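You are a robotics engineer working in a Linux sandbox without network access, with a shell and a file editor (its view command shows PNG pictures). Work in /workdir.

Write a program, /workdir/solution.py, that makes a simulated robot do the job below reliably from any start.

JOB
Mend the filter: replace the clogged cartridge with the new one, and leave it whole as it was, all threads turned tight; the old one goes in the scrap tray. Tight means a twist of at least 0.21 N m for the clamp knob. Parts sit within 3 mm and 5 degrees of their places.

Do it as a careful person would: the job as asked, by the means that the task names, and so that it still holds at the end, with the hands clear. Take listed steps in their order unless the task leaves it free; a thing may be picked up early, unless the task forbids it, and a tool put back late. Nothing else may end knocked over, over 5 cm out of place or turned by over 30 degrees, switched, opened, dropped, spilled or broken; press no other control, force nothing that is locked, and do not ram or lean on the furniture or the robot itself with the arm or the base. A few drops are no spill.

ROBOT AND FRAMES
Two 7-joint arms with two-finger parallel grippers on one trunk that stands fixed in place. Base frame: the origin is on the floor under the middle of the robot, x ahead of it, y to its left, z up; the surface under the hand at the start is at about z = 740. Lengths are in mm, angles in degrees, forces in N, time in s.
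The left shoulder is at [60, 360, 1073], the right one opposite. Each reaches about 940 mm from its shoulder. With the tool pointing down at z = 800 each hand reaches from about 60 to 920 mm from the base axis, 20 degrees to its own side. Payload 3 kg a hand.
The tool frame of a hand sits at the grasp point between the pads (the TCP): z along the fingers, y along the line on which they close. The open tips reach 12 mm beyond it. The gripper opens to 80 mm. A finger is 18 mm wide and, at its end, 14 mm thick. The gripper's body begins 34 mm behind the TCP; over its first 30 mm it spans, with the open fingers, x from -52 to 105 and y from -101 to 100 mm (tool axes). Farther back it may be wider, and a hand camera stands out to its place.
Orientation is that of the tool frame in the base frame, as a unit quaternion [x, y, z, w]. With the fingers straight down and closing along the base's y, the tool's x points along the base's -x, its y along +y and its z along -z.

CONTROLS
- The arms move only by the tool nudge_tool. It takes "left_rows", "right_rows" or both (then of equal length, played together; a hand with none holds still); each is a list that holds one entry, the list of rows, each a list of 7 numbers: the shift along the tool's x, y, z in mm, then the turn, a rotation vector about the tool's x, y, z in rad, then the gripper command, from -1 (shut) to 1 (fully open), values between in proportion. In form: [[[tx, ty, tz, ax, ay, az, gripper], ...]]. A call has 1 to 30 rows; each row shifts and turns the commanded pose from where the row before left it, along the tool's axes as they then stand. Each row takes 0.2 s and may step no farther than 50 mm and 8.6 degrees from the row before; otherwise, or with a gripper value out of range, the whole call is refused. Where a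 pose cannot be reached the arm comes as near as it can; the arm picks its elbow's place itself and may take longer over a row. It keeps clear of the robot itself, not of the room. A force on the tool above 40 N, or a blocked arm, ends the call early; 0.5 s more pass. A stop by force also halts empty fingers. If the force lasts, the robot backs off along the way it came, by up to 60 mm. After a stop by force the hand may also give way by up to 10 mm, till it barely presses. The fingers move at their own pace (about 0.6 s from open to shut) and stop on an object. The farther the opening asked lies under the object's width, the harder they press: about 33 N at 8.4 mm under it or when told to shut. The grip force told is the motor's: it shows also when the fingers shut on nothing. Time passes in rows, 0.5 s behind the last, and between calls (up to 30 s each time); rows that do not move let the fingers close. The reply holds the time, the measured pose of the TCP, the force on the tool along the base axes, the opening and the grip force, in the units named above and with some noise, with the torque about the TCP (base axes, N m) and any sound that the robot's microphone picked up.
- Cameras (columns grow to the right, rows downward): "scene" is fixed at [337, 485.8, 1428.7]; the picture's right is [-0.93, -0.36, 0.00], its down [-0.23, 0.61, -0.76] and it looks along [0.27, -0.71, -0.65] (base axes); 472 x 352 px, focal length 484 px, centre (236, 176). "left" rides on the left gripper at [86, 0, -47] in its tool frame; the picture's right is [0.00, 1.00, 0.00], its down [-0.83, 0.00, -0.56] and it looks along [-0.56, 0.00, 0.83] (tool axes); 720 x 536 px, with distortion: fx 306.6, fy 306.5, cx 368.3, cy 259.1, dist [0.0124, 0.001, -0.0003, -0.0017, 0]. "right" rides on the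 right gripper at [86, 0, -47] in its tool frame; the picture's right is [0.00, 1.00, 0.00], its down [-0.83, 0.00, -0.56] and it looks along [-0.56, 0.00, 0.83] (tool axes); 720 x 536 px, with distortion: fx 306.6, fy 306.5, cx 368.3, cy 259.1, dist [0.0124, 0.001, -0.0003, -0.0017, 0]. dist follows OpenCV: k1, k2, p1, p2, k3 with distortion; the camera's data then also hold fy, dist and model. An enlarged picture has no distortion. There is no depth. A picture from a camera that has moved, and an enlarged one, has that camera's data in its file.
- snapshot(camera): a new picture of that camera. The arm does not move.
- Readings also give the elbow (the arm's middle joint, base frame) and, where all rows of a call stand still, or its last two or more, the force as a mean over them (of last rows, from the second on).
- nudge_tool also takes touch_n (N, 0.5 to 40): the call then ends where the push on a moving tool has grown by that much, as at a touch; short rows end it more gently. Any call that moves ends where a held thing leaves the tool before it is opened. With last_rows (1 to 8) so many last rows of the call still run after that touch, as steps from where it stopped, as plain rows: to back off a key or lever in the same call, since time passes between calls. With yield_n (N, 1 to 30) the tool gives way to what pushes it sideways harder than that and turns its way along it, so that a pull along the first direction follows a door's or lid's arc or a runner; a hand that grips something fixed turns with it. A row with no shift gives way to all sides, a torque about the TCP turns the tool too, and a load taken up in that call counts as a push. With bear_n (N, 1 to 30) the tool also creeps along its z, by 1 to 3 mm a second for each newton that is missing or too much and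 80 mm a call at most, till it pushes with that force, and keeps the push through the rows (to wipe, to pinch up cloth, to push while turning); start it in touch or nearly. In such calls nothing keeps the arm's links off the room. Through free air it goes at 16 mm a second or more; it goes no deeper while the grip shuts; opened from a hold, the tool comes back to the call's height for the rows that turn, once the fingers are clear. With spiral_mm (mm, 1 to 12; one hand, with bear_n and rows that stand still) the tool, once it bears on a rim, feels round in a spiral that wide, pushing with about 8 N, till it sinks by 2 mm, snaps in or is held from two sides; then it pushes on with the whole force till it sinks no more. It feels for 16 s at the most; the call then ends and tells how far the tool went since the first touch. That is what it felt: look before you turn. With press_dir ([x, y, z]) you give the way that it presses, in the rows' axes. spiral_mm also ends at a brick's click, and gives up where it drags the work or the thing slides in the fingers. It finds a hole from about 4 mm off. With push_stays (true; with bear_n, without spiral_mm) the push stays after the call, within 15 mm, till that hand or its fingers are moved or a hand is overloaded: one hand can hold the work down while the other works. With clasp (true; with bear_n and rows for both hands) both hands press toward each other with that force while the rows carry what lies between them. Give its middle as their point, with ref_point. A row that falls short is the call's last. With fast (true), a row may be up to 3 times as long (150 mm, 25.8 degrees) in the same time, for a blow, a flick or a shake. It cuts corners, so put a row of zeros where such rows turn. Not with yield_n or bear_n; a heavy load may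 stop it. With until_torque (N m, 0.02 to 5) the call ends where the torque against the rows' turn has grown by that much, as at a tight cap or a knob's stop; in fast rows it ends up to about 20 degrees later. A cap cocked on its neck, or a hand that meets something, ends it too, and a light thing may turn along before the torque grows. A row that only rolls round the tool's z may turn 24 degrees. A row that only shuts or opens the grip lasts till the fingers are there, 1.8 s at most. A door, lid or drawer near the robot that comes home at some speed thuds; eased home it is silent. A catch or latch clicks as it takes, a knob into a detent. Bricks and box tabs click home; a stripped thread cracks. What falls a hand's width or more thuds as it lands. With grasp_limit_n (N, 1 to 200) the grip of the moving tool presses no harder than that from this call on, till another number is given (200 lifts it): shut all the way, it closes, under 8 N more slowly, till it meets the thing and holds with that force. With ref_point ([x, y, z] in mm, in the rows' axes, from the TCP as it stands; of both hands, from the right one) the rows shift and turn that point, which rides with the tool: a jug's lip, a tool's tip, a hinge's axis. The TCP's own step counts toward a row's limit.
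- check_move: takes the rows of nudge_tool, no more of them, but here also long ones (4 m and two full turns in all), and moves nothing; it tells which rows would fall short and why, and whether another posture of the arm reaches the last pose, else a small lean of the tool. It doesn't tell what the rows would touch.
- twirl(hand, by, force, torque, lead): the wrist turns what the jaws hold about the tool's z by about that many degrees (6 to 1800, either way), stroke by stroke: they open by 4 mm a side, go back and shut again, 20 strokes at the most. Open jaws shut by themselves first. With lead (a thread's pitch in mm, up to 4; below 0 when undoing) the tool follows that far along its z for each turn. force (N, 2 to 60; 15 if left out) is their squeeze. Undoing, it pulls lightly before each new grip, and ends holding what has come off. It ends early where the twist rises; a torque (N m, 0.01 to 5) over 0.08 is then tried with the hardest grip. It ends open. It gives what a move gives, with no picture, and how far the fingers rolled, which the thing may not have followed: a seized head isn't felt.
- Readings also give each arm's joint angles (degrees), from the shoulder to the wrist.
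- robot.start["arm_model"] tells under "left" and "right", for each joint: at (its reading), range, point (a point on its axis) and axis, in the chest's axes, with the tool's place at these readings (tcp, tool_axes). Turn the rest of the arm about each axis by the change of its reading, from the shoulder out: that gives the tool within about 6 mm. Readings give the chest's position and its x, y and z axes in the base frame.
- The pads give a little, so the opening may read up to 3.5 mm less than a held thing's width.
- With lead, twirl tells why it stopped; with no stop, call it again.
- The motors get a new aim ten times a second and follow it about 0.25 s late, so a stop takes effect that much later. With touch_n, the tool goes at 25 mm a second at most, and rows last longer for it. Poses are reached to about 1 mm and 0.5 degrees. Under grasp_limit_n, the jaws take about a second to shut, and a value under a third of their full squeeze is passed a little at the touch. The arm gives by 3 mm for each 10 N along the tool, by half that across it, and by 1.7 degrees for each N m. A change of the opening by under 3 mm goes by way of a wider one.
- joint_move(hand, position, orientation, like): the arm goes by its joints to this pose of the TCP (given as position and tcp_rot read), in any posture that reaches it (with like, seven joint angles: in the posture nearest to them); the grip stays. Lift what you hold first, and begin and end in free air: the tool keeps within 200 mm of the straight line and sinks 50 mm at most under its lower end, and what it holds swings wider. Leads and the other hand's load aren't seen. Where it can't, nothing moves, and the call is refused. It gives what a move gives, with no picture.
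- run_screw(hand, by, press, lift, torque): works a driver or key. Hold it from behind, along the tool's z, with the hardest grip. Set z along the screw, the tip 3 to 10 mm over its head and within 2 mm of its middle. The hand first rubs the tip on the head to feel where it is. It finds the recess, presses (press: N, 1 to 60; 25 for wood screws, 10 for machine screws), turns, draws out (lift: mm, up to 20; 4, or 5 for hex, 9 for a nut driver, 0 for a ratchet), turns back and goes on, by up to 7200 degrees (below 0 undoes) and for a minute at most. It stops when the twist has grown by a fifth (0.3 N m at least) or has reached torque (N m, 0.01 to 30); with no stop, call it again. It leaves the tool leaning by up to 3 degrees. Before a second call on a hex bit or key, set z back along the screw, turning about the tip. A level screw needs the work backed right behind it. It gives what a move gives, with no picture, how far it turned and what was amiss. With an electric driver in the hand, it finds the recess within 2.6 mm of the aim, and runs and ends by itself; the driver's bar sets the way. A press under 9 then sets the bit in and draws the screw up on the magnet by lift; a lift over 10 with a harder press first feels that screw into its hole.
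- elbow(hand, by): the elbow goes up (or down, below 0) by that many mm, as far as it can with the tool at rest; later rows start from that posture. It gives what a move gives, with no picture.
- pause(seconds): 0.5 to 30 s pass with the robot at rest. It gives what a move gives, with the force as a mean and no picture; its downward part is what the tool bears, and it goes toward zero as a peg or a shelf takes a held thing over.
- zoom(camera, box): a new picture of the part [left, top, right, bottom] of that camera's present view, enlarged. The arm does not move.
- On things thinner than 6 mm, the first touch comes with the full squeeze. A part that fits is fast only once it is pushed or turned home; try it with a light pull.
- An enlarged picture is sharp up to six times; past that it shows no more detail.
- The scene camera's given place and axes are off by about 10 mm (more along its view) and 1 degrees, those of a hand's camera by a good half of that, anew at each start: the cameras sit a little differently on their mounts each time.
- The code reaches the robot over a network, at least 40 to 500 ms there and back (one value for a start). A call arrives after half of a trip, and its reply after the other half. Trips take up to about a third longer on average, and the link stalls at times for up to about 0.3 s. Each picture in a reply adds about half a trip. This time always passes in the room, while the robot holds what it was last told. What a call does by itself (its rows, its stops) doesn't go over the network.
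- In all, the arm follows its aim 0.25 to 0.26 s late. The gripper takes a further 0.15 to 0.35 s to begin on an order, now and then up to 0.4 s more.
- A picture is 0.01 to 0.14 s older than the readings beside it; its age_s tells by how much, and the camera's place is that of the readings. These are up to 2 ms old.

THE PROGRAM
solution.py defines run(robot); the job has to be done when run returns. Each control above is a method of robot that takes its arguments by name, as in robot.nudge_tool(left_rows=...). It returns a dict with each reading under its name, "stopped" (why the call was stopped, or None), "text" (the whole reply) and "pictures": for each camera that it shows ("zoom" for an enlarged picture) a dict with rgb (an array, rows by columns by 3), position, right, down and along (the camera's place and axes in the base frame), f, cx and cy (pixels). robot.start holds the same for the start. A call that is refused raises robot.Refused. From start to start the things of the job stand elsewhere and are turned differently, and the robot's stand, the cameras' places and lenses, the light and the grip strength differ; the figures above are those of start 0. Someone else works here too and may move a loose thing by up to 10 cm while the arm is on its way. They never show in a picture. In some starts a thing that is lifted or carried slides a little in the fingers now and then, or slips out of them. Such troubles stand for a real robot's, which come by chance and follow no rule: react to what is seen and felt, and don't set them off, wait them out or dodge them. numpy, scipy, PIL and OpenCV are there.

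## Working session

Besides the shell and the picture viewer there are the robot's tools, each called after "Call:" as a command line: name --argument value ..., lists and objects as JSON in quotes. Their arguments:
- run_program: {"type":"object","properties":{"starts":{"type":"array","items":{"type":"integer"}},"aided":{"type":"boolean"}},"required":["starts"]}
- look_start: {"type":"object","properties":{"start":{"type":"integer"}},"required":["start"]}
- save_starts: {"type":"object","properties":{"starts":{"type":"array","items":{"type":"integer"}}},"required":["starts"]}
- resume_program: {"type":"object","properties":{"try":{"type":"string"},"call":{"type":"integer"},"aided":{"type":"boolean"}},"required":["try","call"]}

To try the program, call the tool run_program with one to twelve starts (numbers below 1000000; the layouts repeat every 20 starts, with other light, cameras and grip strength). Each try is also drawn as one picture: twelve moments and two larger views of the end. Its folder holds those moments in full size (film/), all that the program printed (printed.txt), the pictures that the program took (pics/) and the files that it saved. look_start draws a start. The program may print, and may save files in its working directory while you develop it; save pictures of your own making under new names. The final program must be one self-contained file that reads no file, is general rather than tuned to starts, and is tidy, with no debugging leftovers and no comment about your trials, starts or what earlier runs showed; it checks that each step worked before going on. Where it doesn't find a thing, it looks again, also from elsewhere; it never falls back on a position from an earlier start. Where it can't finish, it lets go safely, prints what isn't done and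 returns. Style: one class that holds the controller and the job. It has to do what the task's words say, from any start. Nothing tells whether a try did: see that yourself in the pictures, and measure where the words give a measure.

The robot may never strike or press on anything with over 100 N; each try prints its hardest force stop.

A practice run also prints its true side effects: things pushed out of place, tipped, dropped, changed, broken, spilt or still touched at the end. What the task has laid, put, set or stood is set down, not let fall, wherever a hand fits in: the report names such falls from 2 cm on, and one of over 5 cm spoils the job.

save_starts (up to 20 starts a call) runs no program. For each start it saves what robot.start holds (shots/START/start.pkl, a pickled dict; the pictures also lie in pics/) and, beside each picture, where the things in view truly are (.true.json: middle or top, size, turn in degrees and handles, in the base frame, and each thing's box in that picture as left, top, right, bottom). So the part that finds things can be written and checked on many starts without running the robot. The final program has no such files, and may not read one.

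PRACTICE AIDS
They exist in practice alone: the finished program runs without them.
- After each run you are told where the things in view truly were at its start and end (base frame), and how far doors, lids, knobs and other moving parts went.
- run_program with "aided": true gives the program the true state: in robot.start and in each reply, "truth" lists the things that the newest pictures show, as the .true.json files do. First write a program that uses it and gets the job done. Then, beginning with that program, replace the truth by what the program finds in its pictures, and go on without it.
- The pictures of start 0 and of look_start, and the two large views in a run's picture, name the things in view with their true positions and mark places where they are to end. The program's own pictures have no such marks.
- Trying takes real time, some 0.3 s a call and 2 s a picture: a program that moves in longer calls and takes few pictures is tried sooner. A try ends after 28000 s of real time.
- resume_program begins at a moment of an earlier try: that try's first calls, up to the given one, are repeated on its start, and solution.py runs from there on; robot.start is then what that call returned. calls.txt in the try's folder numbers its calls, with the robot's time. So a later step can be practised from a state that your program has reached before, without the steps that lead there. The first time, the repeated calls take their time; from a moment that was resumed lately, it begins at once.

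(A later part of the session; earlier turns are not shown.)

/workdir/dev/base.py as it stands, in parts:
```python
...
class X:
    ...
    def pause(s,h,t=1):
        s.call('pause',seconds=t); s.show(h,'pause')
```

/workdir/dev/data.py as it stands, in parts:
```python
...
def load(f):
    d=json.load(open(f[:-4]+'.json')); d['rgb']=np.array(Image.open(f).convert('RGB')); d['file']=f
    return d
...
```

Call:
run_program --starts '[400,401,402,403,404,405,406,407,408,409,410,411]'

```text
start 400: the program ran to its end; ended at 775 s after 339 calls; force stops 0; side effects: none; picture: runs/030_start400/film.png
truly, at the start (base frame, mm): filter base middle [636.0, -99.0, 817.0], turned -97.0 degrees; new cartridge middle [590.0, 100.0, 770.0], turned 17.0 degrees; filter hood middle [636.0, -99.0, 839.0], turned -97.0 degrees; clamp knob middle [636.0, -99.0, 897.0], turned -97.0 degrees; scrap top [565.0, -255.0, 744.0], turned -90.0 degrees; yellow thermometer middle [630.0, -500.0, 861.0], turned -90.0 degrees; dropping funnel middle [552.0, -500.0, 846.0], turned -90.0 degrees; bulb condenser middle [716.0, -500.0, 850.0], turned -90.0 degrees; scrap tray middle [565.0, -255.0, 754.0], turned -90.0 degrees; glassware holder middle [630.0, -500.0, 782.0], turned -90.0 degrees; leaflet middle [840.0, -16.0, 873.0], turned -88.0 degrees
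truly, at the end (base frame, mm): filter base middle [637.0, -99.0, 817.0], turned -98.0 degrees; filter hood middle [637.0, -99.0, 839.0], turned -98.0 degrees; clamp knob middle [637.0, -99.0, 897.0], turned -11.0 degrees; clogged cartridge middle [565.0, -253.0, 774.0], turned -95.0 degrees; scrap top [565.0, -255.0, 744.0], turned -90.0 degrees; dropping funnel middle [552.0, -500.0, 846.0], turned -90.0 degrees; yellow thermometer middle [630.0, -500.0, 861.0], turned -90.0 degrees; bulb condenser middle [716.0, -500.0, 850.0], turned -90.0 degrees
The filter is mended.

start 401: the program ran to its end; ended at 753 s after 309 calls; force stops 0; side effects: none; picture: runs/030_start401/film.png
truly, at the start (base frame, mm): filter base middle [556.0, 2.0, 817.0], turned -141.0 degrees; new cartridge middle [651.0, 118.0, 770.0], turned 84.0 degrees; filter hood middle [556.0, 2.0, 839.0], turned -141.0 degrees; clamp knob middle [556.0, 2.0, 897.0], turned -141.0 degrees; scrap top [565.0, -205.0, 744.0], turned -90.0 degrees; scrap tray middle [565.0, -205.0, 754.0], turned -90.0 degrees; dropping funnel middle [552.0, -450.0, 846.0], turned -90.0 degrees; yellow thermometer middle [630.0, -450.0, 861.0], turned -90.0 degrees; leaflet middle [868.0, 137.0, 873.0], turned -91.0 degrees; bulb condenser middle [716.0, -450.0, 850.0], turned -90.0 degrees
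truly, at the end (base frame, mm): filter base middle [554.0, 3.0, 817.0], turned -139.0 degrees; filter hood middle [554.0, 2.0, 839.0], turned -139.0 degrees; clamp knob middle [554.0, 3.0, 897.0], turned 54.0 degrees; clogged cartridge middle [565.0, -205.0, 774.0], turned -145.0 degrees; scrap top [565.0, -205.0, 744.0], turned -90.0 degrees; dropping funnel middle [552.0, -450.0, 846.0], turned -90.0 degrees; yellow thermometer middle [630.0, -450.0, 861.0], turned -90.0 degrees; bulb condenser middle [716.0, -450.0, 850.0], turned -90.0 degrees; hose plug middle [355.0, 515.0, 747.0], turned -180.0 degrees; hose plug middle [400.0, 550.0, 747.0], turned -180.0 degrees
The filter is mended.

start 402: the program ran to its end; ended at 755 s after 339 calls; force stops 0; side effects: none; picture: runs/030_start402/film.png
truly, at the start (base frame, mm): filter base middle [584.0, 180.0, 817.0], turned -110.0 degrees; new cartridge middle [609.0, 36.0, 770.0], turned -79.0 degrees; filter hood middle [584.0, 180.0, 839.0], turned -110.0 degrees; clamp knob middle [584.0, 180.0, 897.0], turned -110.0 degrees; scrap top [565.0, -155.0, 744.0], turned -90.0 degrees; scrap tray middle [565.0, -155.0, 754.0], turned -90.0 degrees; dropping funnel middle [552.0, -400.0, 846.0], turned -90.0 degrees
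truly, at the end (base frame, mm): filter base middle [585.0, 177.0, 817.0], turned -113.0 degrees; filter hood middle [586.0, 176.0, 839.0], turned -114.0 degrees; clamp knob middle [585.0, 177.0, 897.0], turned 175.0 degrees; clogged cartridge middle [565.0, -156.0, 774.0], turned -108.0 degrees; scrap top [565.0, -155.0, 744.0], turned -90.0 degrees; dropping funnel middle [552.0, -400.0, 846.0], turned -90.0 degrees; yellow thermometer middle [630.0, -400.0, 861.0], turned -90.0 degrees; bulb condenser middle [716.0, -400.0, 850.0], turned -90.0 degrees; hose plug middle [355.0, 565.0, 747.0], turned -180.0 degrees
The filter is mended.

start 403: the program ran to its end; ended at 838 s after 364 calls; force stops 0; side effects: none; picture: runs/030_start403/film.png
truly, at the start (base frame, mm): filter base middle [609.0, 15.0, 817.0], turned -82.0 degrees; new cartridge middle [654.0, 275.0, 770.0], turned 87.0 degrees; filter hood middle [609.0, 15.0, 839.0], turned -82.0 degrees; clamp knob middle [609.0, 15.0, 897.0], turned -82.0 degrees; scrap top [515.0, -155.0, 744.0], turned -90.0 degrees; yellow thermometer middle [580.0, -400.0, 861.0], turned -90.0 degrees; dropping funnel middle [502.0, -400.0, 846.0], turned -90.0 degrees; bulb condenser middle [666.0, -400.0, 850.0], turned -90.0 degrees; scrap tray middle [515.0, -155.0, 754.0], turned -90.0 degrees; leaflet middle [806.0, 92.0, 873.0], turned -93.0 degrees; glassware holder middle [580.0, -400.0, 782.0], turned -90.0 degrees
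truly, at the end (base frame, mm): filter base middle [612.0, 16.0, 817.0], turned -81.0 degrees; filter hood middle [612.0, 16.0, 839.0], turned -80.0 degrees; clamp knob middle [612.0, 16.0, 897.0], turned 55.0 degrees; clogged cartridge middle [513.0, -156.0, 774.0], turned -91.0 degrees; scrap top [515.0, -155.0, 744.0], turned -90.0 degrees; dropping funnel middle [502.0, -400.0, 846.0], turned -90.0 degrees; yellow thermometer middle [580.0, -400.0, 861.0], turned -90.0 degrees; bulb condenser middle [666.0, -400.0, 850.0], turned -90.0 degrees; glassware holder middle [580.0, -400.0, 782.0], turned -90.0 degrees
The filter is mended.

start 404: the program ran to its end; ended at 853 s after 322 calls; force stops 0; side effects: none; picture: runs/030_start404/film.png
truly, at the start (base frame, mm): filter base middle [597.0, -64.0, 817.0], turned -129.0 degrees; new cartridge middle [719.0, -98.0, 770.0], turned -161.0 degrees; filter hood middle [597.0, -64.0, 839.0], turned -129.0 degrees; clamp knob middle [597.0, -64.0, 897.0], turned -129.0 degrees; scrap top [565.0, -255.0, 744.0], turned -90.0 degrees; dropping funnel middle [552.0, -500.0, 846.0], turned -90.0 degrees; yellow thermometer middle [630.0, -500.0, 861.0], turned -90.0 degrees; bulb condenser middle [716.0, -500.0, 850.0], turned -90.0 degrees; scrap tray middle [565.0, -255.0, 754.0], turned -90.0 degrees
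truly, at the end (base frame, mm): filter base middle [595.0, -65.0, 817.0], turned -129.0 degrees; filter hood middle [596.0, -65.0, 839.0], turned -129.0 degrees; clamp knob middle [595.0, -65.0, 897.0], turned -125.0 degrees; clogged cartridge middle [567.0, -255.0, 774.0], turned -131.0 degrees; scrap top [565.0, -255.0, 744.0], turned -90.0 degrees; dropping funnel middle [552.0, -500.0, 846.0], turned -90.0 degrees; yellow thermometer middle [630.0, -500.0, 861.0], turned -90.0 degrees; hose plug middle [355.0, 465.0, 747.0], turned -180.0 degrees; hose plug middle [400.0, 500.0, 747.0], turned -180.0 degrees; hose plug middle [445.0, 545.0, 747.0], turned -180.0 degrees; bulb condenser middle [716.0, -500.0, 850.0], turned -90.0 degrees
The filter is mended.

start 405: the program ran to its end; ended at 754 s after 297 calls; force stops 0; side effects: none; picture: runs/030_start405/film.png
truly, at the start (base frame, mm): filter base middle [484.0, -108.0, 817.0], turned -55.0 degrees; new cartridge middle [618.0, -106.0, 770.0], turned 74.0 degrees; filter hood middle [484.0, -108.0, 839.0], turned -55.0 degrees; clamp knob middle [484.0, -108.0, 897.0], turned -55.0 degrees; scrap top [515.0, -255.0, 744.0], turned -90.0 degrees; dropping funnel middle [502.0, -500.0, 846.0], turned -90.0 degrees; yellow thermometer middle [580.0, -500.0, 861.0], turned -90.0 degrees; bulb condenser middle [666.0, -500.0, 850.0], turned -90.0 degrees; scrap tray middle [515.0, -255.0, 754.0], turned -90.0 degrees; glassware holder middle [580.0, -500.0, 782.0], turned -90.0 degrees
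truly, at the end (base frame, mm): filter base middle [483.0, -108.0, 817.0], turned -55.0 degrees; filter hood middle [483.0, -108.0, 839.0], turned -55.0 degrees; clamp knob middle [483.0, -108.0, 897.0], turned -6.0 degrees; clogged cartridge middle [515.0, -255.0, 774.0], turned -57.0 degrees; scrap top [515.0, -255.0, 744.0], turned -90.0 degrees; dropping funnel middle [502.0, -500.0, 846.0], turned -90.0 degrees; yellow thermometer middle [580.0, -500.0, 861.0], turned -90.0 degrees; bulb condenser middle [666.0, -500.0, 850.0], turned -90.0 degrees; scrap tray middle [515.0, -255.0, 754.0], turned -90.0 degrees; glassware holder middle [580.0, -500.0, 782.0], turned -90.0 degrees
The filter is mended.

start 406: the program ran to its end; ended at 745 s after 328 calls; force stops 0; side effects: none; picture: runs/030_start406/film.png
truly, at the start (base frame, mm): filter base middle [606.0, 56.0, 817.0], turned -103.0 degrees; new cartridge middle [712.0, 105.0, 770.0], turned -153.0 degrees; filter hood middle [606.0, 56.0, 839.0], turned -103.0 degrees; clamp knob middle [606.0, 56.0, 897.0], turned -103.0 degrees; scrap top [615.0, -155.0, 744.0], turned -90.0 degrees; dropping funnel middle [602.0, -400.0, 846.0], turned -90.0 degrees; yellow thermometer middle [680.0, -400.0, 861.0], turned -90.0 degrees; bulb condenser middle [766.0, -400.0, 850.0], turned -90.0 degrees; scrap tray middle [615.0, -155.0, 754.0], turned -90.0 degrees; glassware holder middle [680.0, -400.0, 782.0], turned -90.0 degrees
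truly, at the end (base frame, mm): filter base middle [606.0, 57.0, 817.0], turned -102.0 degrees; filter hood middle [606.0, 57.0, 839.0], turned -102.0 degrees; clamp knob middle [606.0, 57.0, 897.0], turned 109.0 degrees; clogged cartridge middle [615.0, -155.0, 774.0], turned -104.0 degrees; scrap top [615.0, -155.0, 744.0], turned -90.0 degrees; dropping funnel middle [602.0, -400.0, 846.0], turned -90.0 degrees; yellow thermometer middle [680.0, -400.0, 861.0], turned -90.0 degrees; hose plug middle [405.0, 565.0, 747.0], turned -180.0 degrees
The filter is mended.

start 407: the program ran to its end; ended at 725 s after 308 calls; force stops 0; side effects: none; picture: runs/030_start407/film.png
truly, at the start (base frame, mm): filter base middle [543.0, 64.0, 817.0], turned -124.0 degrees; new cartridge middle [664.0, 86.0, 770.0], turned -126.0 degrees; filter hood middle [543.0, 64.0, 839.0], turned -124.0 degrees; clamp knob middle [543.0, 64.0, 897.0], turned -124.0 degrees; scrap top [515.0, -155.0, 744.0], turned -90.0 degrees; yellow thermometer middle [580.0, -400.0, 861.0], turned -90.0 degrees; bulb condenser middle [666.0, -400.0, 850.0], turned -90.0 degrees; dropping funnel middle [502.0, -400.0, 846.0], turned -90.0 degrees; scrap tray middle [515.0, -155.0, 754.0], turned -90.0 degrees; glassware holder middle [580.0, -400.0, 782.0], turned -90.0 degrees
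truly, at the end (base frame, mm): filter base middle [547.0, 62.0, 817.0], turned -130.0 degrees; filter hood middle [547.0, 62.0, 839.0], turned -130.0 degrees; clamp knob middle [547.0, 62.0, 897.0], turned 76.0 degrees; clogged cartridge middle [516.0, -155.0, 774.0], turned -127.0 degrees; scrap top [515.0, -155.0, 744.0], turned -90.0 degrees; dropping funnel middle [502.0, -400.0, 846.0], turned -90.0 degrees; yellow thermometer middle [580.0, -400.0, 861.0], turned -90.0 degrees; bulb condenser middle [666.0, -400.0, 850.0], turned -90.0 degrees; glassware holder middle [580.0, -400.0, 782.0], turned -90.0 degrees
The filter is mended.

start 408: the program ran to its end; ended at 760 s after 331 calls; force stops 0; side effects: none; picture: runs/030_start408/film.png
truly, at the start (base frame, mm): filter base middle [612.0, 286.0, 817.0], turned -111.0 degrees; new cartridge middle [524.0, 57.0, 770.0], turned 74.0 degrees; filter hood middle [612.0, 286.0, 839.0], turned -111.0 degrees; clamp knob middle [612.0, 286.0, 897.0], turned -111.0 degrees; scrap top [565.0, -155.0, 744.0], turned -90.0 degrees; leaflet middle [856.0, 93.0, 873.0], turned -91.0 degrees; scrap tray middle [565.0, -155.0, 754.0], turned -90.0 degrees; hose plug middle [400.0, 600.0, 747.0], turned -180.0 degrees; hose plug middle [355.0, 565.0, 747.0], turned -180.0 degrees; hose plug middle [445.0, 645.0, 747.0], turned -180.0 degrees; yellow thermometer middle [630.0, -400.0, 861.0], turned -90.0 degrees
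truly, at the end (base frame, mm): filter base middle [609.0, 284.0, 817.0], turned -105.0 degrees; filter hood middle [610.0, 283.0, 839.0], turned -111.0 degrees; clamp knob middle [609.0, 284.0, 897.0], turned 56.0 degrees; clogged cartridge middle [565.0, -155.0, 774.0], turned -87.0 degrees; scrap top [565.0, -155.0, 744.0], turned -90.0 degrees; dropping funnel middle [552.0, -400.0, 846.0], turned -90.0 degrees; yellow thermometer middle [630.0, -400.0, 861.0], turned -90.0 degrees; bulb condenser middle [716.0, -400.0, 850.0], turned -90.0 degrees
The filter is mended.

start 409: the program ran to its end; ended at 844 s after 376 calls; force stops 0; side effects: none; picture: runs/030_start409/film.png
truly, at the start (base frame, mm): filter base middle [623.0, -96.0, 817.0], turned -57.0 degrees; new cartridge middle [460.0, -3.0, 770.0], turned 66.0 degrees; filter hood middle [623.0, -96.0, 839.0], turned -57.0 degrees; clamp knob middle [623.0, -96.0, 897.0], turned -57.0 degrees; scrap top [515.0, -255.0, 744.0], turned -90.0 degrees; dropping funnel middle [502.0, -500.0, 846.0], turned -90.0 degrees; yellow thermometer middle [580.0, -500.0, 861.0], turned -90.0 degrees; scrap tray middle [515.0, -255.0, 754.0], turned -90.0 degrees; bulb condenser middle [666.0, -500.0, 850.0], turned -90.0 degrees; leaflet middle [804.0, -12.0, 873.0], turned -88.0 degrees
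truly, at the end (base frame, mm): filter base middle [623.0, -96.0, 817.0], turned -59.0 degrees; filter hood middle [623.0, -95.0, 839.0], turned 148.0 degrees; clamp knob middle [623.0, -96.0, 897.0], turned -73.0 degrees; clogged cartridge middle [516.0, -255.0, 774.0], turned -55.0 degrees; scrap top [515.0, -255.0, 744.0], turned -90.0 degrees; dropping funnel middle [502.0, -500.0, 846.0], turned -90.0 degrees; yellow thermometer middle [580.0, -500.0, 861.0], turned -90.0 degrees; bulb condenser middle [666.0, -500.0, 850.0], turned -90.0 degrees; scrap tray middle [515.0, -255.0, 754.0], turned -90.0 degrees; glassware holder middle [580.0, -500.0, 782.0], turned -90.0 degrees
The filter is mended.

start 410: the program ran to its end; ended at 1031 s after 377 calls; force stops 0; side effects: none; picture: runs/030_start410/film.png
truly, at the start (base frame, mm): filter base middle [554.0, 55.0, 817.0], turned -168.0 degrees; new cartridge middle [506.0, 224.0, 770.0], turned -110.0 degrees; filter hood middle [554.0, 55.0, 839.0], turned -168.0 degrees; clamp knob middle [554.0, 55.0, 897.0], turned -168.0 degrees; scrap top [515.0, -205.0, 744.0], turned -90.0 degrees; yellow thermometer middle [580.0, -450.0, 861.0], turned -90.0 degrees; bulb condenser middle [666.0, -450.0, 850.0], turned -90.0 degrees; scrap tray middle [515.0, -205.0, 754.0], turned -90.0 degrees; dropping funnel middle [502.0, -450.0, 846.0], turned -90.0 degrees; leaflet middle [778.0, 66.0, 873.0], turned -76.0 degrees
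truly, at the end (base frame, mm): filter base middle [589.0, 170.0, 817.0], turned -142.0 degrees; new cartridge middle [506.0, 224.0, 770.0], turned -110.0 degrees; pressure plate middle [470.0, 125.0, 751.0], turned 134.0 degrees; filter hood middle [485.0, -56.0, 784.0], turned -151.0 degrees; clamp knob middle [606.0, -56.0, 754.0], turned -59.0 degrees; clogged cartridge middle [589.0, 170.0, 825.0], turned -140.0 degrees; scrap top [515.0, -205.0, 744.0], turned -90.0 degrees; leaflet middle [778.0, 66.0, 873.0], turned -76.0 degrees; dropping funnel middle [502.0, -450.0, 846.0], turned -90.0 degrees; yellow thermometer middle [580.0, -450.0, 861.0], turned -90.0 degrees; bulb condenser middle [666.0, -450.0, 850.0], turned -90.0 degrees; glassware holder middle [580.0, -450.0, 782.0], turned -90.0 degrees
Gave up: the old is nowhere to be seen. Not done: scrapping the clogged cartridge, fitting the new cartridge, putting back the plate, putting back the hood, putting back the knob, tightening the knob.

start 411: the program ran to its end; ended at 910 s after 337 calls; force stops 0; side effects: none; picture: runs/030_start411/film.png
truly, at the start (base frame, mm): filter base middle [626.0, 21.0, 817.0], turned -166.0 degrees; new cartridge middle [593.0, 123.0, 770.0], turned -25.0 degrees; filter hood middle [626.0, 21.0, 839.0], turned -166.0 degrees; clamp knob middle [626.0, 21.0, 897.0], turned -166.0 degrees; scrap top [565.0, -155.0, 744.0], turned -90.0 degrees; dropping funnel middle [552.0, -400.0, 846.0], turned -90.0 degrees; yellow thermometer middle [630.0, -400.0, 861.0], turned -90.0 degrees; scrap tray middle [565.0, -155.0, 754.0], turned -90.0 degrees; bulb condenser middle [716.0, -400.0, 850.0], turned -90.0 degrees; glassware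 holder middle [630.0, -400.0, 782.0], turned -90.0 degrees; leaflet middle [842.0, -29.0, 873.0], turned -99.0 degrees
truly, at the end (base frame, mm): filter base middle [629.0, 23.0, 817.0], turned -167.0 degrees; filter hood middle [629.0, 23.0, 839.0], turned -166.0 degrees; clamp knob middle [629.0, 23.0, 897.0], turned 116.0 degrees; clogged cartridge middle [563.0, -157.0, 774.0], turned -163.0 degrees; scrap top [565.0, -155.0, 744.0], turned -90.0 degrees; dropping funnel middle [552.0, -400.0, 846.0], turned -90.0 degrees; yellow thermometer middle [630.0, -400.0, 861.0], turned -90.0 degrees; bulb condenser middle [716.0, -400.0, 850.0], turned -90.0 degrees
The filter is mended.
```

View /workdir/runs/030_start410/film.png

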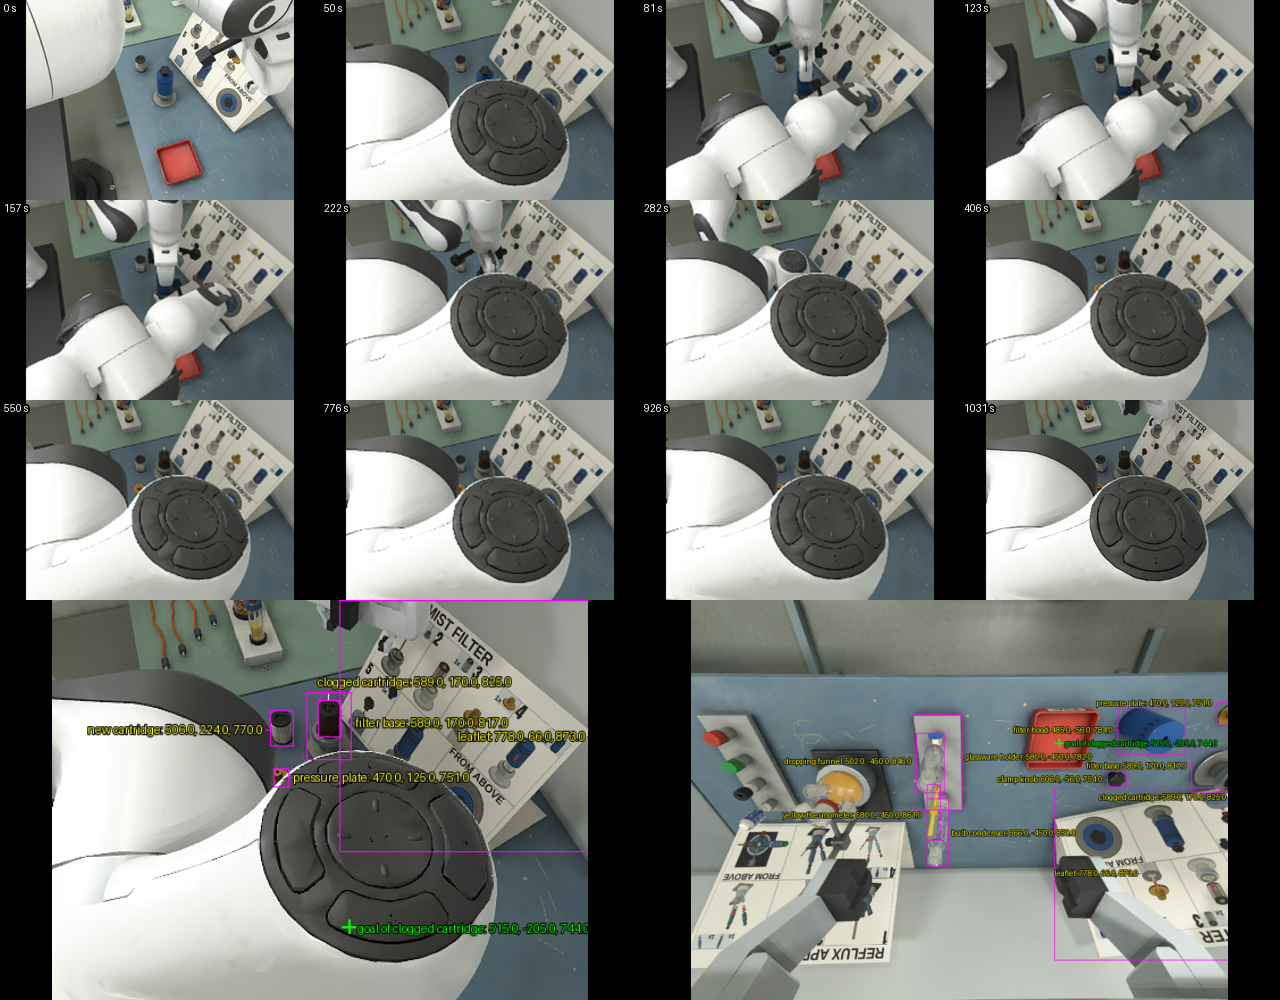

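```bash
cd /workdir; ls runs/030_start410 runs/030_start410/film; ls runs/030_start410/pics | wc -l; sed -n 120,200p runs/030_start410/calls.txt | cut -c1-200
```

```text
runs/030_start410:
calls.txt
film
film.png
pics
printed.txt
solution.py

runs/030_start410/film:
00_0s.png
01_50s.png
02_81s.png
03_123s.png
04_157s.png
05_222s.png
06_282s.png
07_406s.png
08_550s.png
09_776s.png
10_926s.png
11_1031s.png
256
120 287.1 s snapshot
121 289.2 s nudge_tool
122 289.5 s snapshot
123 291.0 s nudge_tool
124 294.7 s nudge_tool
125 294.9 s snapshot
126 296.6 s nudge_tool
127 299.2 s nudge_tool
128 301.3 s nudge_tool
129 301.6 s snapshot
130 304.7 s nudge_tool
131 311.5 s nudge_tool
132 313.8 s nudge_tool
133 316.3 s nudge_tool
134 316.5 s snapshot
135 318.0 s nudge_tool
136 322.1 s nudge_tool
137 322.4 s snapshot
138 325.3 s nudge_tool
139 325.5 s snapshot
140 327.0 s nudge_tool
141 331.4 s nudge_tool
142 331.6 s snapshot
143 333.1 s nudge_tool
144 334.5 s nudge_tool
145 335.8 s nudge_tool
146 337.7 s nudge_tool
147 340.2 s nudge_tool
148 343.4 s nudge_tool
149 343.6 s snapshot
150 345.1 s nudge_tool
151 349.0 s nudge_tool
152 349.2 s snapshot
153 354.6 s nudge_tool
154 361.1 s nudge_tool
155 361.3 s snapshot
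156 363.7 s pause
157 364.9 s nudge_tool
158 367.2 s nudge_tool
159 369.2 s nudge_tool
160 371.9 s nudge_tool
161 374.2 s nudge_tool
162 374.4 s snapshot
163 377.3 s nudge_tool
164 377.5 s snapshot
165 380.6 s nudge_tool
166 380.9 s snapshot
167 384.5 s nudge_tool
168 384.8 s snapshot
169 387.8 s nudge_tool
170 388.2 s snapshot
171 405.5 s nudge_tool
172 407.8 s nudge_tool
173 408.1 s snapshot
174 410.9 s nudge_tool
175 411.2 s snapshot
176 414.3 s nudge_tool
177 414.5 s snapshot
178 418.1 s nudge_tool
179 418.4 s snapshot
180 421.5 s nudge_tool
181 421.7 s snapshot
182 435.9 s pause
183 440.9 s nudge_tool
184 443.2 s nudge_tool
185 443.5 s snapshot
186 446.3 s nudge_tool
187 446.6 s snapshot
188 449.6 s nudge_tool
189 449.9 s snapshot
190 453.5 s nudge_tool
191 453.8 s snapshot
192 456.9 s nudge_tool
193 457.1 s snapshot
194 475.9 s nudge_tool
195 477.9 s joint_move
196 480.3 s nudge_tool
197 480.5 s snapshot
198 483.4 s nudge_tool
199 483.6 s snapshot
200 486.7 s nudge_tool
```

```bash
cd /workdir/runs/030_start410; ls pics | grep png | sed -n 36,56p | tr '\n' ' '; python3 - <<'EOF'
import glob,cv2,numpy as np,json
fs=sorted(glob.glob('pics/*.png'))
import re
snaps=[int(l.split()[0]) for l in open('calls.txt') if 'snapshot' in l]
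print(len(fs),len(snaps)); print(fs[:5])
EOF
```

```text
186_left.png 189_left.png 197_left.png 199_left.png 201_left.png 203_left.png 205_left.png 209_right.png 211_right.png 213_right.png 215_right.png 217_right.png 222_right.png 224_right.png 226_right.png 228_right.png 230_right.png 235_left.png 237_left.png 239_left.png 241_left.png 128 125
['pics/000_left.png', 'pics/000_right.png', 'pics/000_scene.png', 'pics/003_left.png', 'pics/006_left.png']
```

```bash
cd /workdir/runs/030_start410; python3 - <<'EOF'
import glob,cv2,numpy as np
fs=[f for f in sorted(glob.glob('pics/*.png')) if 134<=int(f[5:8])<=164]
print(fs)
ims=[]
for f in fs[:9]:
    im=cv2.resize(cv2.imread(f),(480,357)); cv2.putText(im,f[5:],(5,20),0,0.7,(0,255,255),2); ims.append(im)
while len(ims)<9: ims.append(ims[0]*0)
cv2.imwrite('/workdir/dev/m410.png',np.vstack([np.hstack(ims[i:i+3]) for i in (0,3,6)]))
EOF
```

```text
['pics/135_left.png', 'pics/141_left.png', 'pics/147_left.png', 'pics/150_left.png', 'pics/152_left.png', 'pics/155_left.png', 'pics/160_left.png']
```

View /workdir/dev/m410.png

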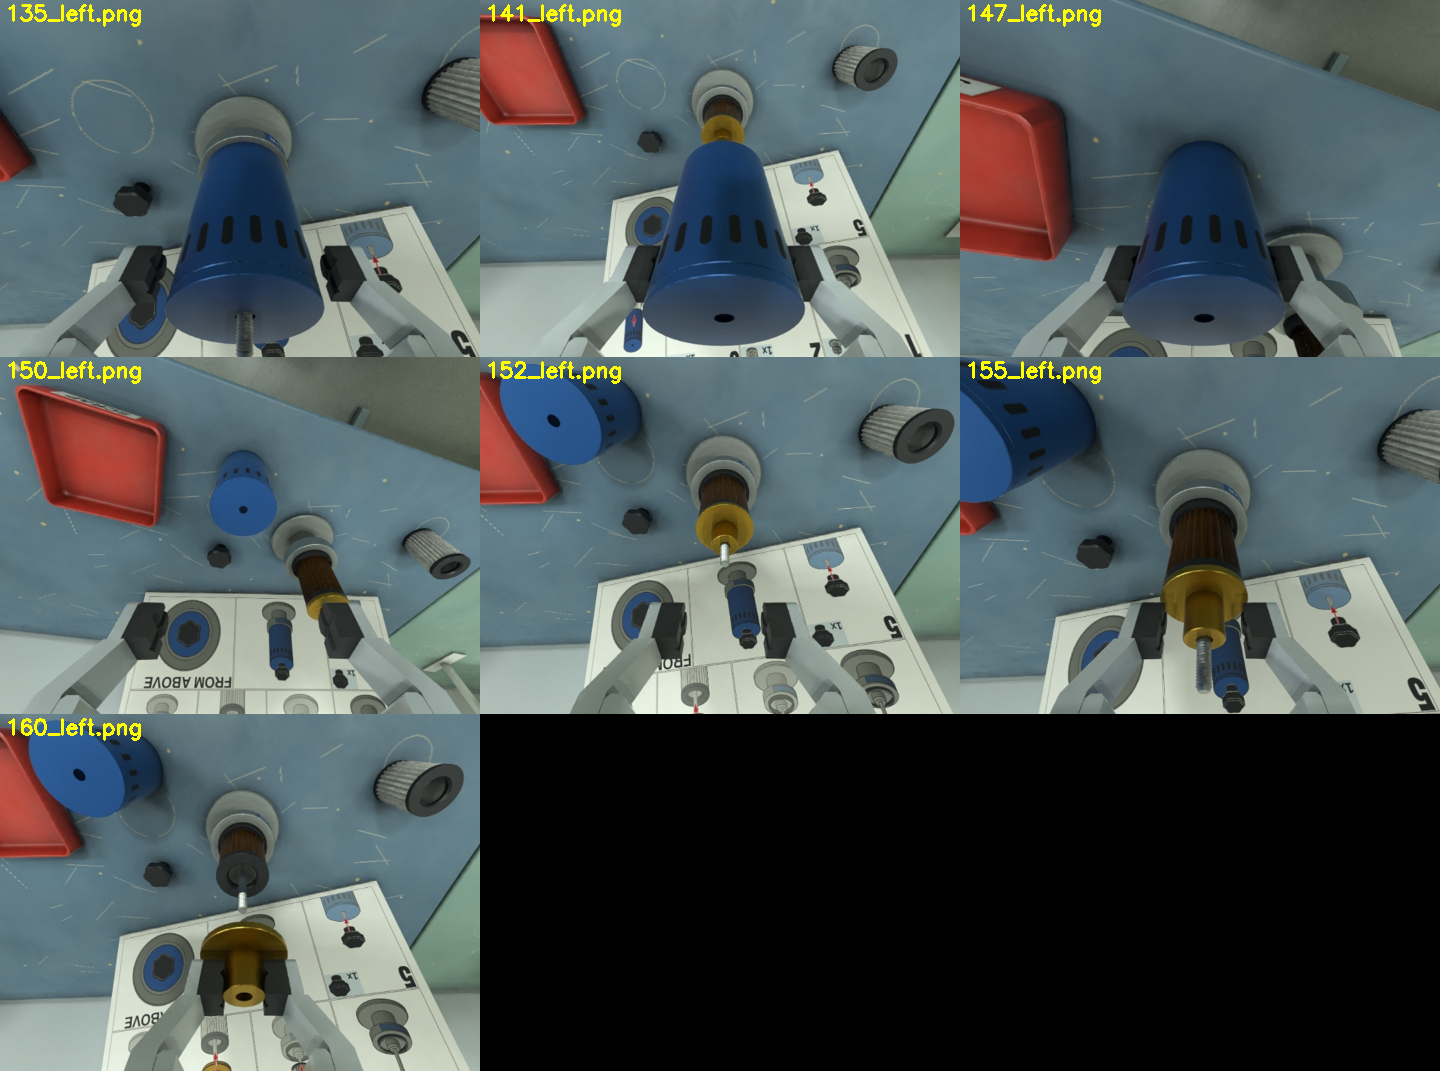

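```bash
cd /workdir/runs/030_start410; python3 - <<'EOF'
import glob,cv2,numpy as np,json
fs=[f for f in sorted(glob.glob('pics/*.png')) if 161<=int(f[5:8])<=215]
print(fs)
ims=[]
for f in fs[:9]:
    im=cv2.resize(cv2.imread(f),(480,357)); cv2.putText(im,f[5:],(5,20),0,0.7,(0,255,255),2); ims.append(im)
    j=json.load(open(f[:-3]+'json')); print(f,np.round(j['position']))
while len(ims)<9: ims.append(ims[0]*0)
cv2.imwrite('/workdir/dev/m410b.png',np.vstack([np.hstack(ims[i:i+3]) for i in (0,3,6)]))
EOF
```

```text
['pics/166_left.png', 'pics/169_left.png', 'pics/171_left.png', 'pics/175_left.png', 'pics/182_left.png', 'pics/186_left.png', 'pics/189_left.png', 'pics/197_left.png', 'pics/199_left.png', 'pics/201_left.png', 'pics/203_left.png', 'pics/205_left.png', 'pics/209_right.png', 'pics/211_right.png', 'pics/213_right.png', 'pics/215_right.png']
pics/166_left.png [428. 199. 808.]
pics/169_left.png [428. 200. 985.]
pics/171_left.png [469.  58. 986.]
pics/175_left.png [469.  58. 911.]
pics/182_left.png [ 469.   58. 1040.]
pics/186_left.png [ 435. -172. 1053.]
pics/189_left.png [512. 134. 922.]
pics/197_left.png [ 395.  169. 1168.]
pics/199_left.png [ 511.  -10. 1118.]
```

View /workdir/dev/m410b.png

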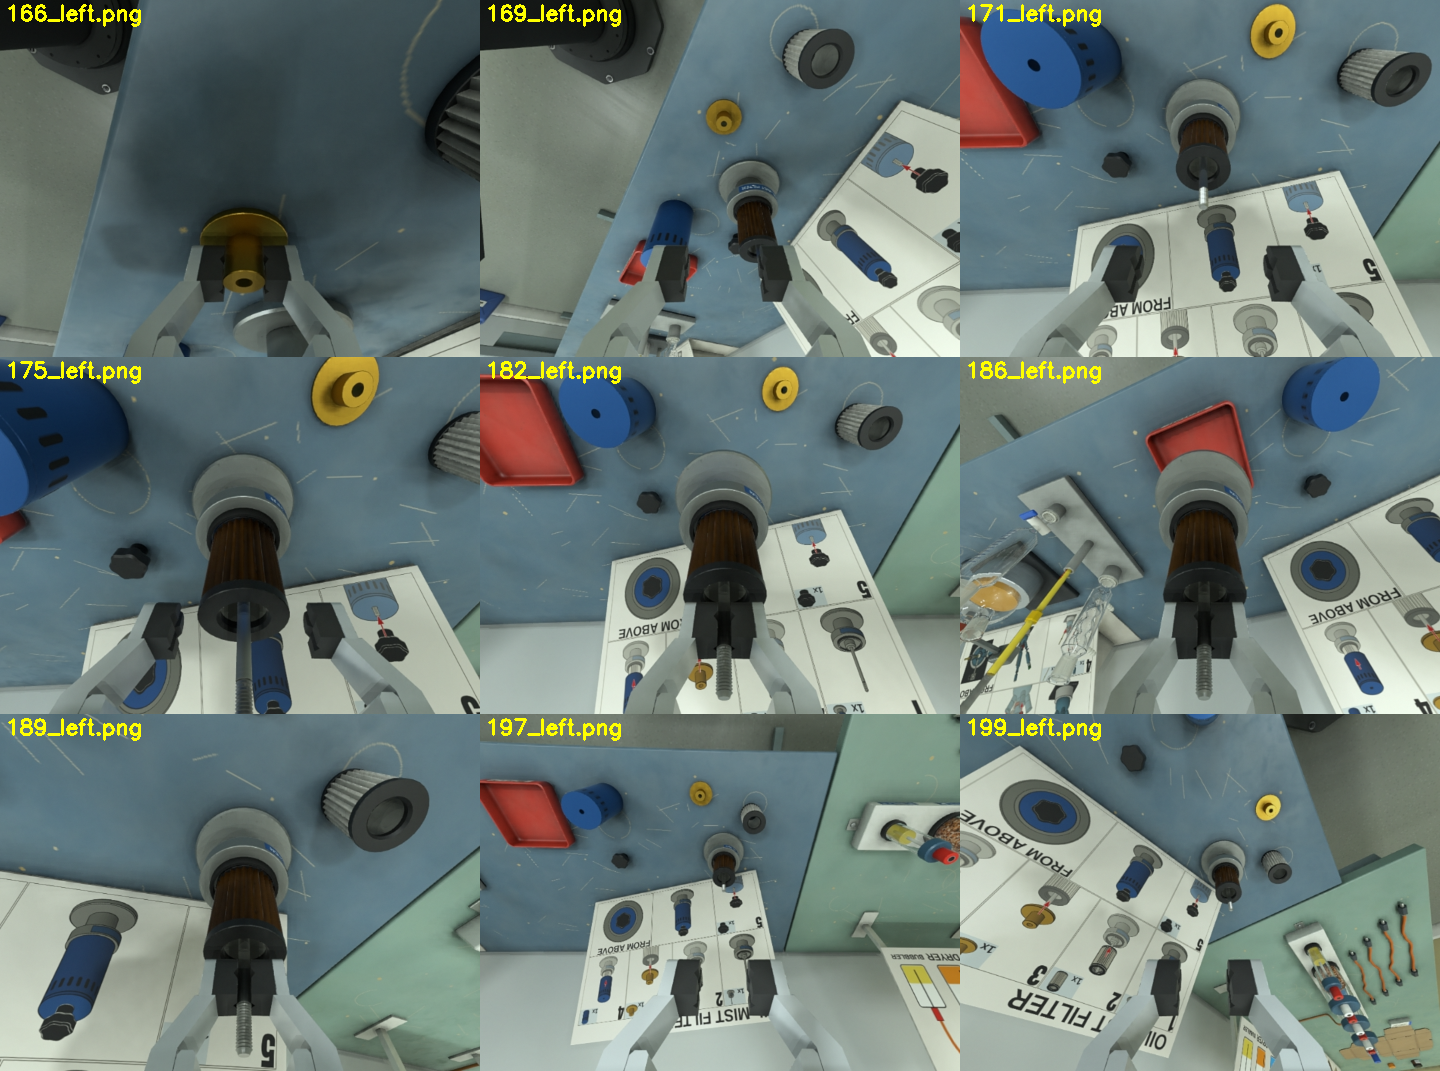

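```bash
cd /workdir; cat > solution.py <<'EOF'
import numpy as np
def show(tag,r):
    print(tag,r['clock'],r['left_position'],'F',r['left_wrist_force'],'w',r['left_width'],'g',r['left_grasp_force'],r.get('stopped'),[ (t['name'],t['centre']) for t in r.get('truth',[]) if 'cartridge' in t['name'] or 'base' in t['name']])
    print('   ',[l for l in r.get('text','').split('\n') if not l.startswith(('left_','right_','chest','clock'))])
def run(robot):
    show('start',robot.start)
    r=robot.nudge_tool(left_rows=[[[0,0,0,0,0,0,-1]]]); show('grip',r)
    r=robot.snapshot(camera='left'); show('snap',r)
    for k in range(7):
        r=robot.nudge_tool(left_rows=[[[0,0,-2,0,0,0,-1],[0,0,0,0,0,0,-1]]]); show('up',r)
    r=robot.snapshot(camera='left'); show('snap',r)
EOF
```

```text
(no output)
```

Call:
resume_program --try "030_start410" --call 145 --aided true

```text
start 410: the program crashed; ended at 338 s after 2 calls; force stops 0; side effects: mf old is still touched; picture: runs/031_start410/film.png
truly, at the start (base frame, mm): filter base middle [554.0, 55.0, 817.0], turned -168.0 degrees; new cartridge middle [506.0, 224.0, 770.0], turned -110.0 degrees; filter hood middle [554.0, 55.0, 839.0], turned -168.0 degrees; clamp knob middle [554.0, 55.0, 897.0], turned -168.0 degrees; scrap top [515.0, -205.0, 744.0], turned -90.0 degrees; yellow thermometer middle [580.0, -450.0, 861.0], turned -90.0 degrees; bulb condenser middle [666.0, -450.0, 850.0], turned -90.0 degrees; scrap tray middle [515.0, -205.0, 754.0], turned -90.0 degrees; dropping funnel middle [502.0, -450.0, 846.0], turned -90.0 degrees; leaflet middle [778.0, 66.0, 873.0], turned -76.0 degrees
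truly, at the end (base frame, mm): filter base middle [554.0, 55.0, 817.0], turned -168.0 degrees; new cartridge middle [506.0, 224.0, 770.0], turned -110.0 degrees; pressure plate middle [470.0, 125.0, 751.0], turned 134.0 degrees; filter hood middle [485.0, -56.0, 784.0], turned -151.0 degrees; clamp knob middle [606.0, -56.0, 754.0], turned -59.0 degrees; clogged cartridge middle [554.0, 56.0, 825.0], turned -168.0 degrees; scrap top [515.0, -205.0, 744.0], turned -90.0 degrees; leaflet middle [778.0, 66.0, 873.0], turned -76.0 degrees; scrap tray middle [515.0, -205.0, 754.0], turned -90.0 degrees; dropping funnel middle [502.0, -450.0, 846.0], turned -90.0 degrees; yellow thermometer middle [580.0, -450.0, 861.0], turned -90.0 degrees; bulb condenser middle [666.0, -450.0, 850.0], turned -90.0 degrees; glassware holder middle [580.0, -450.0, 782.0], turned -90.0 degrees
start 335.8 [553.9, 56.2, 862.3] F [0.5, -0.1, -0.8] w 58.2 g 0.2 None [('filter base', [554.0, 55.0, 817.0]), ('new cartridge', [506.0, 224.0, 770.0])]
    ["left joints allow a turn about the tool's z of: [280.0, -120.0]"]
grip 337.6 [553.8, 56.0, 862.3] F [-0.2, 0.7, -0.5] w 40.0 g 36.0 None [('filter base', [554.0, 55.0, 817.0]), ('new cartridge', [506.0, 224.0, 770.0])]
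    ["left joints allow a turn about the tool's z of: [280.0, -120.0]"]
Traceback (most recent call last):
  File "solution.py", line 8, in run
    r=robot.snapshot(camera='left'); show('snap',r)
                                     ~~~~^^^^^^^^^^
  File "solution.py", line 3, in show
    print(tag,r['clock'],r['left_position'],'F',r['left_wrist_force'],'w',r['left_width'],'g',r['left_grasp_force'],r.get('stopped'),[ (t['name'],t['centre']) for t in r.get('truth',[]) if 'cartridge' in t['name'] or 'base' in t['name']])
              ~^^^^^^^^^
KeyError: 'clock'
```

```bash
cd /workdir; cat > solution.py <<'EOF'
import numpy as np
def show(tag,r):
    print(tag,r['clock'],r['left_position'],'F',r['left_wrist_force'],'w',r['left_width'],'g',r['left_grasp_force'],r.get('stopped'),[l for l in r.get('text','').split('\n') if not l.startswith(('left','right_','chest','clock'))])
def snap(robot):
    r=robot.snapshot(camera='left'); print([(t['name'],t['centre']) for t in r.get('truth',[]) if 'clogged' in t['name'] or 'base' in t['name']])
def run(robot):
    show('start',robot.start)
    r=robot.nudge_tool(left_rows=[[[0,0,0,0,0,0,-1]]]); show('grip',r)
    snap(robot)
    for k in range(7):
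        r=robot.nudge_tool(left_rows=[[[0,0,-2,0,0,0,-1],[0,0,0,0,0,0,-1]]]); show('up',r)
    snap(robot)
    for k in range(4):
        r=robot.nudge_tool(left_rows=[[[0,0,-12,0,0,0,-1],[0,0,0,0,0,0,-1]]]); show('up',r)
    snap(robot)
EOF
```

```text
(no output)
```

Call:
resume_program --try "030_start410" --call 145 --aided true

```text
start 410: the program ran to its end; ended at 351 s after 15 calls; force stops 0; side effects: mf old is still touched; picture: runs/032_start410/film.png
truly, at the start (base frame, mm): filter base middle [554.0, 55.0, 817.0], turned -168.0 degrees; new cartridge middle [506.0, 224.0, 770.0], turned -110.0 degrees; filter hood middle [554.0, 55.0, 839.0], turned -168.0 degrees; clamp knob middle [554.0, 55.0, 897.0], turned -168.0 degrees; scrap top [515.0, -205.0, 744.0], turned -90.0 degrees; yellow thermometer middle [580.0, -450.0, 861.0], turned -90.0 degrees; bulb condenser middle [666.0, -450.0, 850.0], turned -90.0 degrees; scrap tray middle [515.0, -205.0, 754.0], turned -90.0 degrees; dropping funnel middle [502.0, -450.0, 846.0], turned -90.0 degrees; leaflet middle [778.0, 66.0, 873.0], turned -76.0 degrees
truly, at the end (base frame, mm): filter base middle [554.0, 55.0, 817.0], turned -168.0 degrees; new cartridge middle [506.0, 224.0, 770.0], turned -110.0 degrees; pressure plate middle [470.0, 125.0, 751.0], turned 134.0 degrees; filter hood middle [485.0, -56.0, 784.0], turned -151.0 degrees; clamp knob middle [606.0, -56.0, 754.0], turned -59.0 degrees; clogged cartridge middle [554.0, 56.0, 887.0], turned -168.0 degrees; scrap top [515.0, -205.0, 744.0], turned -90.0 degrees; leaflet middle [778.0, 66.0, 873.0], turned -76.0 degrees; dropping funnel middle [502.0, -450.0, 846.0], turned -90.0 degrees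; scrap tray middle [515.0, -205.0, 754.0], turned -90.0 degrees; yellow thermometer middle [580.0, -450.0, 861.0], turned -90.0 degrees; bulb condenser middle [666.0, -450.0, 850.0], turned -90.0 degrees; glassware holder middle [580.0, -450.0, 782.0], turned -90.0 degrees
start 335.8 [553.9, 56.2, 862.3] F [0.5, -0.1, -0.8] w 58.2 g 0.2 None []
grip 337.6 [553.8, 56.0, 862.3] F [-0.2, 0.7, -0.5] w 40.0 g 36.0 None []
[('filter base', [554.0, 55.0, 817.0]), ('clogged cartridge', [554.0, 56.0, 825.0])]
up 339.2 [553.8, 56.0, 864.5] F [-0.2, -0.1, 0.1] w 40.0 g 35.7 None []
up 340.3 [554.0, 56.0, 866.3] F [0.0, 0.5, -0.4] w 40.0 g 35.9 None []
up 341.4 [554.1, 56.2, 868.3] F [-0.4, 0.3, -0.1] w 40.0 g 36.2 None []
up 342.6 [553.8, 55.0, 870.0] F [0.8, 0.6, -0.8] w 40.0 g 35.8 None []
up 343.7 [553.7, 55.2, 871.8] F [-0.4, 0.8, -0.1] w 40.0 g 35.6 None []
up 344.9 [553.7, 55.5, 874.6] F [-0.6, 1.2, -0.3] w 40.0 g 35.5 None []
up 346.0 [553.8, 55.5, 876.4] F [0.0, 0.0, -0.3] w 40.0 g 35.4 None []
[('filter base', [554.0, 55.0, 817.0]), ('clogged cartridge', [554.0, 55.0, 839.0])]
up 347.5 [553.8, 55.5, 888.2] F [0.9, 0.0, 0.7] w 40.0 g 36.6 None []
up 348.6 [553.9, 55.3, 900.0] F [0.2, 0.5, 0.3] w 40.0 g 35.7 None []
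up 349.8 [553.5, 55.7, 912.3] F [0.0, -0.4, -0.4] w 40.0 g 35.7 None []
up 350.9 [553.8, 55.9, 924.6] F [-0.3, -0.3, 0.0] w 40.0 g 36.3 None []
[('filter base', [554.0, 55.0, 817.0]), ('clogged cartridge', [554.0, 56.0, 887.0])]
```

```bash
cd /workdir; cat > solution.py <<'EOF'
def show(tag,r):
    print(tag,r['clock'],r['left_position'],'F',r['left_wrist_force'],'w',r['left_width'],'g',r['left_grasp_force'],r.get('stopped'),[l for l in r.get('text','').split('\n') if not l.startswith(('left','right_','chest','clock'))])
def run(robot):
    show('start',robot.start)
    show('pause',robot.pause(seconds=2))
    r=robot.snapshot(camera='left'); print([(t['name'],t['centre']) for t in r.get('truth',[]) if 'clogged' in t['name'] or 'base' in t['name']])
EOF
```

```text
(no output)
```

Call:
resume_program --try "030_start410" --call 147 --aided true

```text
start 410: the program ran to its end; ended at 343 s after 2 calls; force stops 0; side effects: mf old is still touched; picture: runs/033_start410/film.png
truly, at the start (base frame, mm): filter base middle [554.0, 55.0, 817.0], turned -168.0 degrees; new cartridge middle [506.0, 224.0, 770.0], turned -110.0 degrees; filter hood middle [554.0, 55.0, 839.0], turned -168.0 degrees; clamp knob middle [554.0, 55.0, 897.0], turned -168.0 degrees; scrap top [515.0, -205.0, 744.0], turned -90.0 degrees; yellow thermometer middle [580.0, -450.0, 861.0], turned -90.0 degrees; bulb condenser middle [666.0, -450.0, 850.0], turned -90.0 degrees; scrap tray middle [515.0, -205.0, 754.0], turned -90.0 degrees; dropping funnel middle [502.0, -450.0, 846.0], turned -90.0 degrees; leaflet middle [778.0, 66.0, 873.0], turned -76.0 degrees
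truly, at the end (base frame, mm): filter base middle [554.0, 55.0, 817.0], turned -168.0 degrees; new cartridge middle [506.0, 224.0, 770.0], turned -110.0 degrees; pressure plate middle [470.0, 125.0, 751.0], turned 134.0 degrees; filter hood middle [485.0, -56.0, 784.0], turned -151.0 degrees; clamp knob middle [606.0, -56.0, 754.0], turned -59.0 degrees; clogged cartridge middle [554.0, 56.0, 836.0], turned -168.0 degrees; scrap top [515.0, -205.0, 744.0], turned -90.0 degrees; leaflet middle [778.0, 66.0, 873.0], turned -76.0 degrees; scrap tray middle [515.0, -205.0, 754.0], turned -90.0 degrees; dropping funnel middle [502.0, -450.0, 846.0], turned -90.0 degrees; yellow thermometer middle [580.0, -450.0, 861.0], turned -90.0 degrees; bulb condenser middle [666.0, -450.0, 850.0], turned -90.0 degrees; glassware holder middle [580.0, -450.0, 782.0], turned -90.0 degrees
start 340.2 [553.9, 55.9, 873.7] F [0.5, -0.1, -1.1] w 39.8 g 35.3 None []
pause 342.9 [553.9, 55.9, 873.6] F [1.0, -1.1, -0.4] w 39.8 g 35.7 None []
[('filter base', [554.0, 55.0, 817.0]), ('clogged cartridge', [554.0, 56.0, 836.0])]
```

Call:
resume_program --try "030_start410" --call 148 --aided true

```text
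start 410: the program ran to its end; ended at 347 s after 2 calls; force stops 0; side effects: mf old is still touched; picture: runs/034_start410/film.png
truly, at the start (base frame, mm): filter base middle [554.0, 55.0, 817.0], turned -168.0 degrees; new cartridge middle [506.0, 224.0, 770.0], turned -110.0 degrees; filter hood middle [554.0, 55.0, 839.0], turned -168.0 degrees; clamp knob middle [554.0, 55.0, 897.0], turned -168.0 degrees; scrap top [515.0, -205.0, 744.0], turned -90.0 degrees; yellow thermometer middle [580.0, -450.0, 861.0], turned -90.0 degrees; bulb condenser middle [666.0, -450.0, 850.0], turned -90.0 degrees; scrap tray middle [515.0, -205.0, 754.0], turned -90.0 degrees; dropping funnel middle [502.0, -450.0, 846.0], turned -90.0 degrees; leaflet middle [778.0, 66.0, 873.0], turned -76.0 degrees
truly, at the end (base frame, mm): filter base middle [554.0, 55.0, 817.0], turned -168.0 degrees; new cartridge middle [506.0, 224.0, 770.0], turned -110.0 degrees; pressure plate middle [470.0, 125.0, 751.0], turned 134.0 degrees; filter hood middle [485.0, -56.0, 784.0], turned -151.0 degrees; clamp knob middle [606.0, -56.0, 754.0], turned -59.0 degrees; clogged cartridge middle [554.0, 55.0, 955.0], turned -168.0 degrees; scrap top [515.0, -205.0, 744.0], turned -90.0 degrees; leaflet middle [778.0, 66.0, 873.0], turned -76.0 degrees; dropping funnel middle [502.0, -450.0, 846.0], turned -90.0 degrees; yellow thermometer middle [580.0, -450.0, 861.0], turned -90.0 degrees; scrap tray middle [515.0, -205.0, 754.0], turned -90.0 degrees; bulb condenser middle [666.0, -450.0, 850.0], turned -90.0 degrees; glassware holder middle [580.0, -450.0, 782.0], turned -90.0 degrees
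start 343.4 [553.8, 55.2, 992.0] F [0.5, -0.1, -1.1] w 39.8 g 35.3 None []
pause 346.1 [553.8, 55.1, 992.0] F [1.0, -1.1, -0.4] w 39.8 g 35.7 None []
[('filter base', [554.0, 55.0, 817.0]), ('clogged cartridge', [554.0, 55.0, 955.0])]
```

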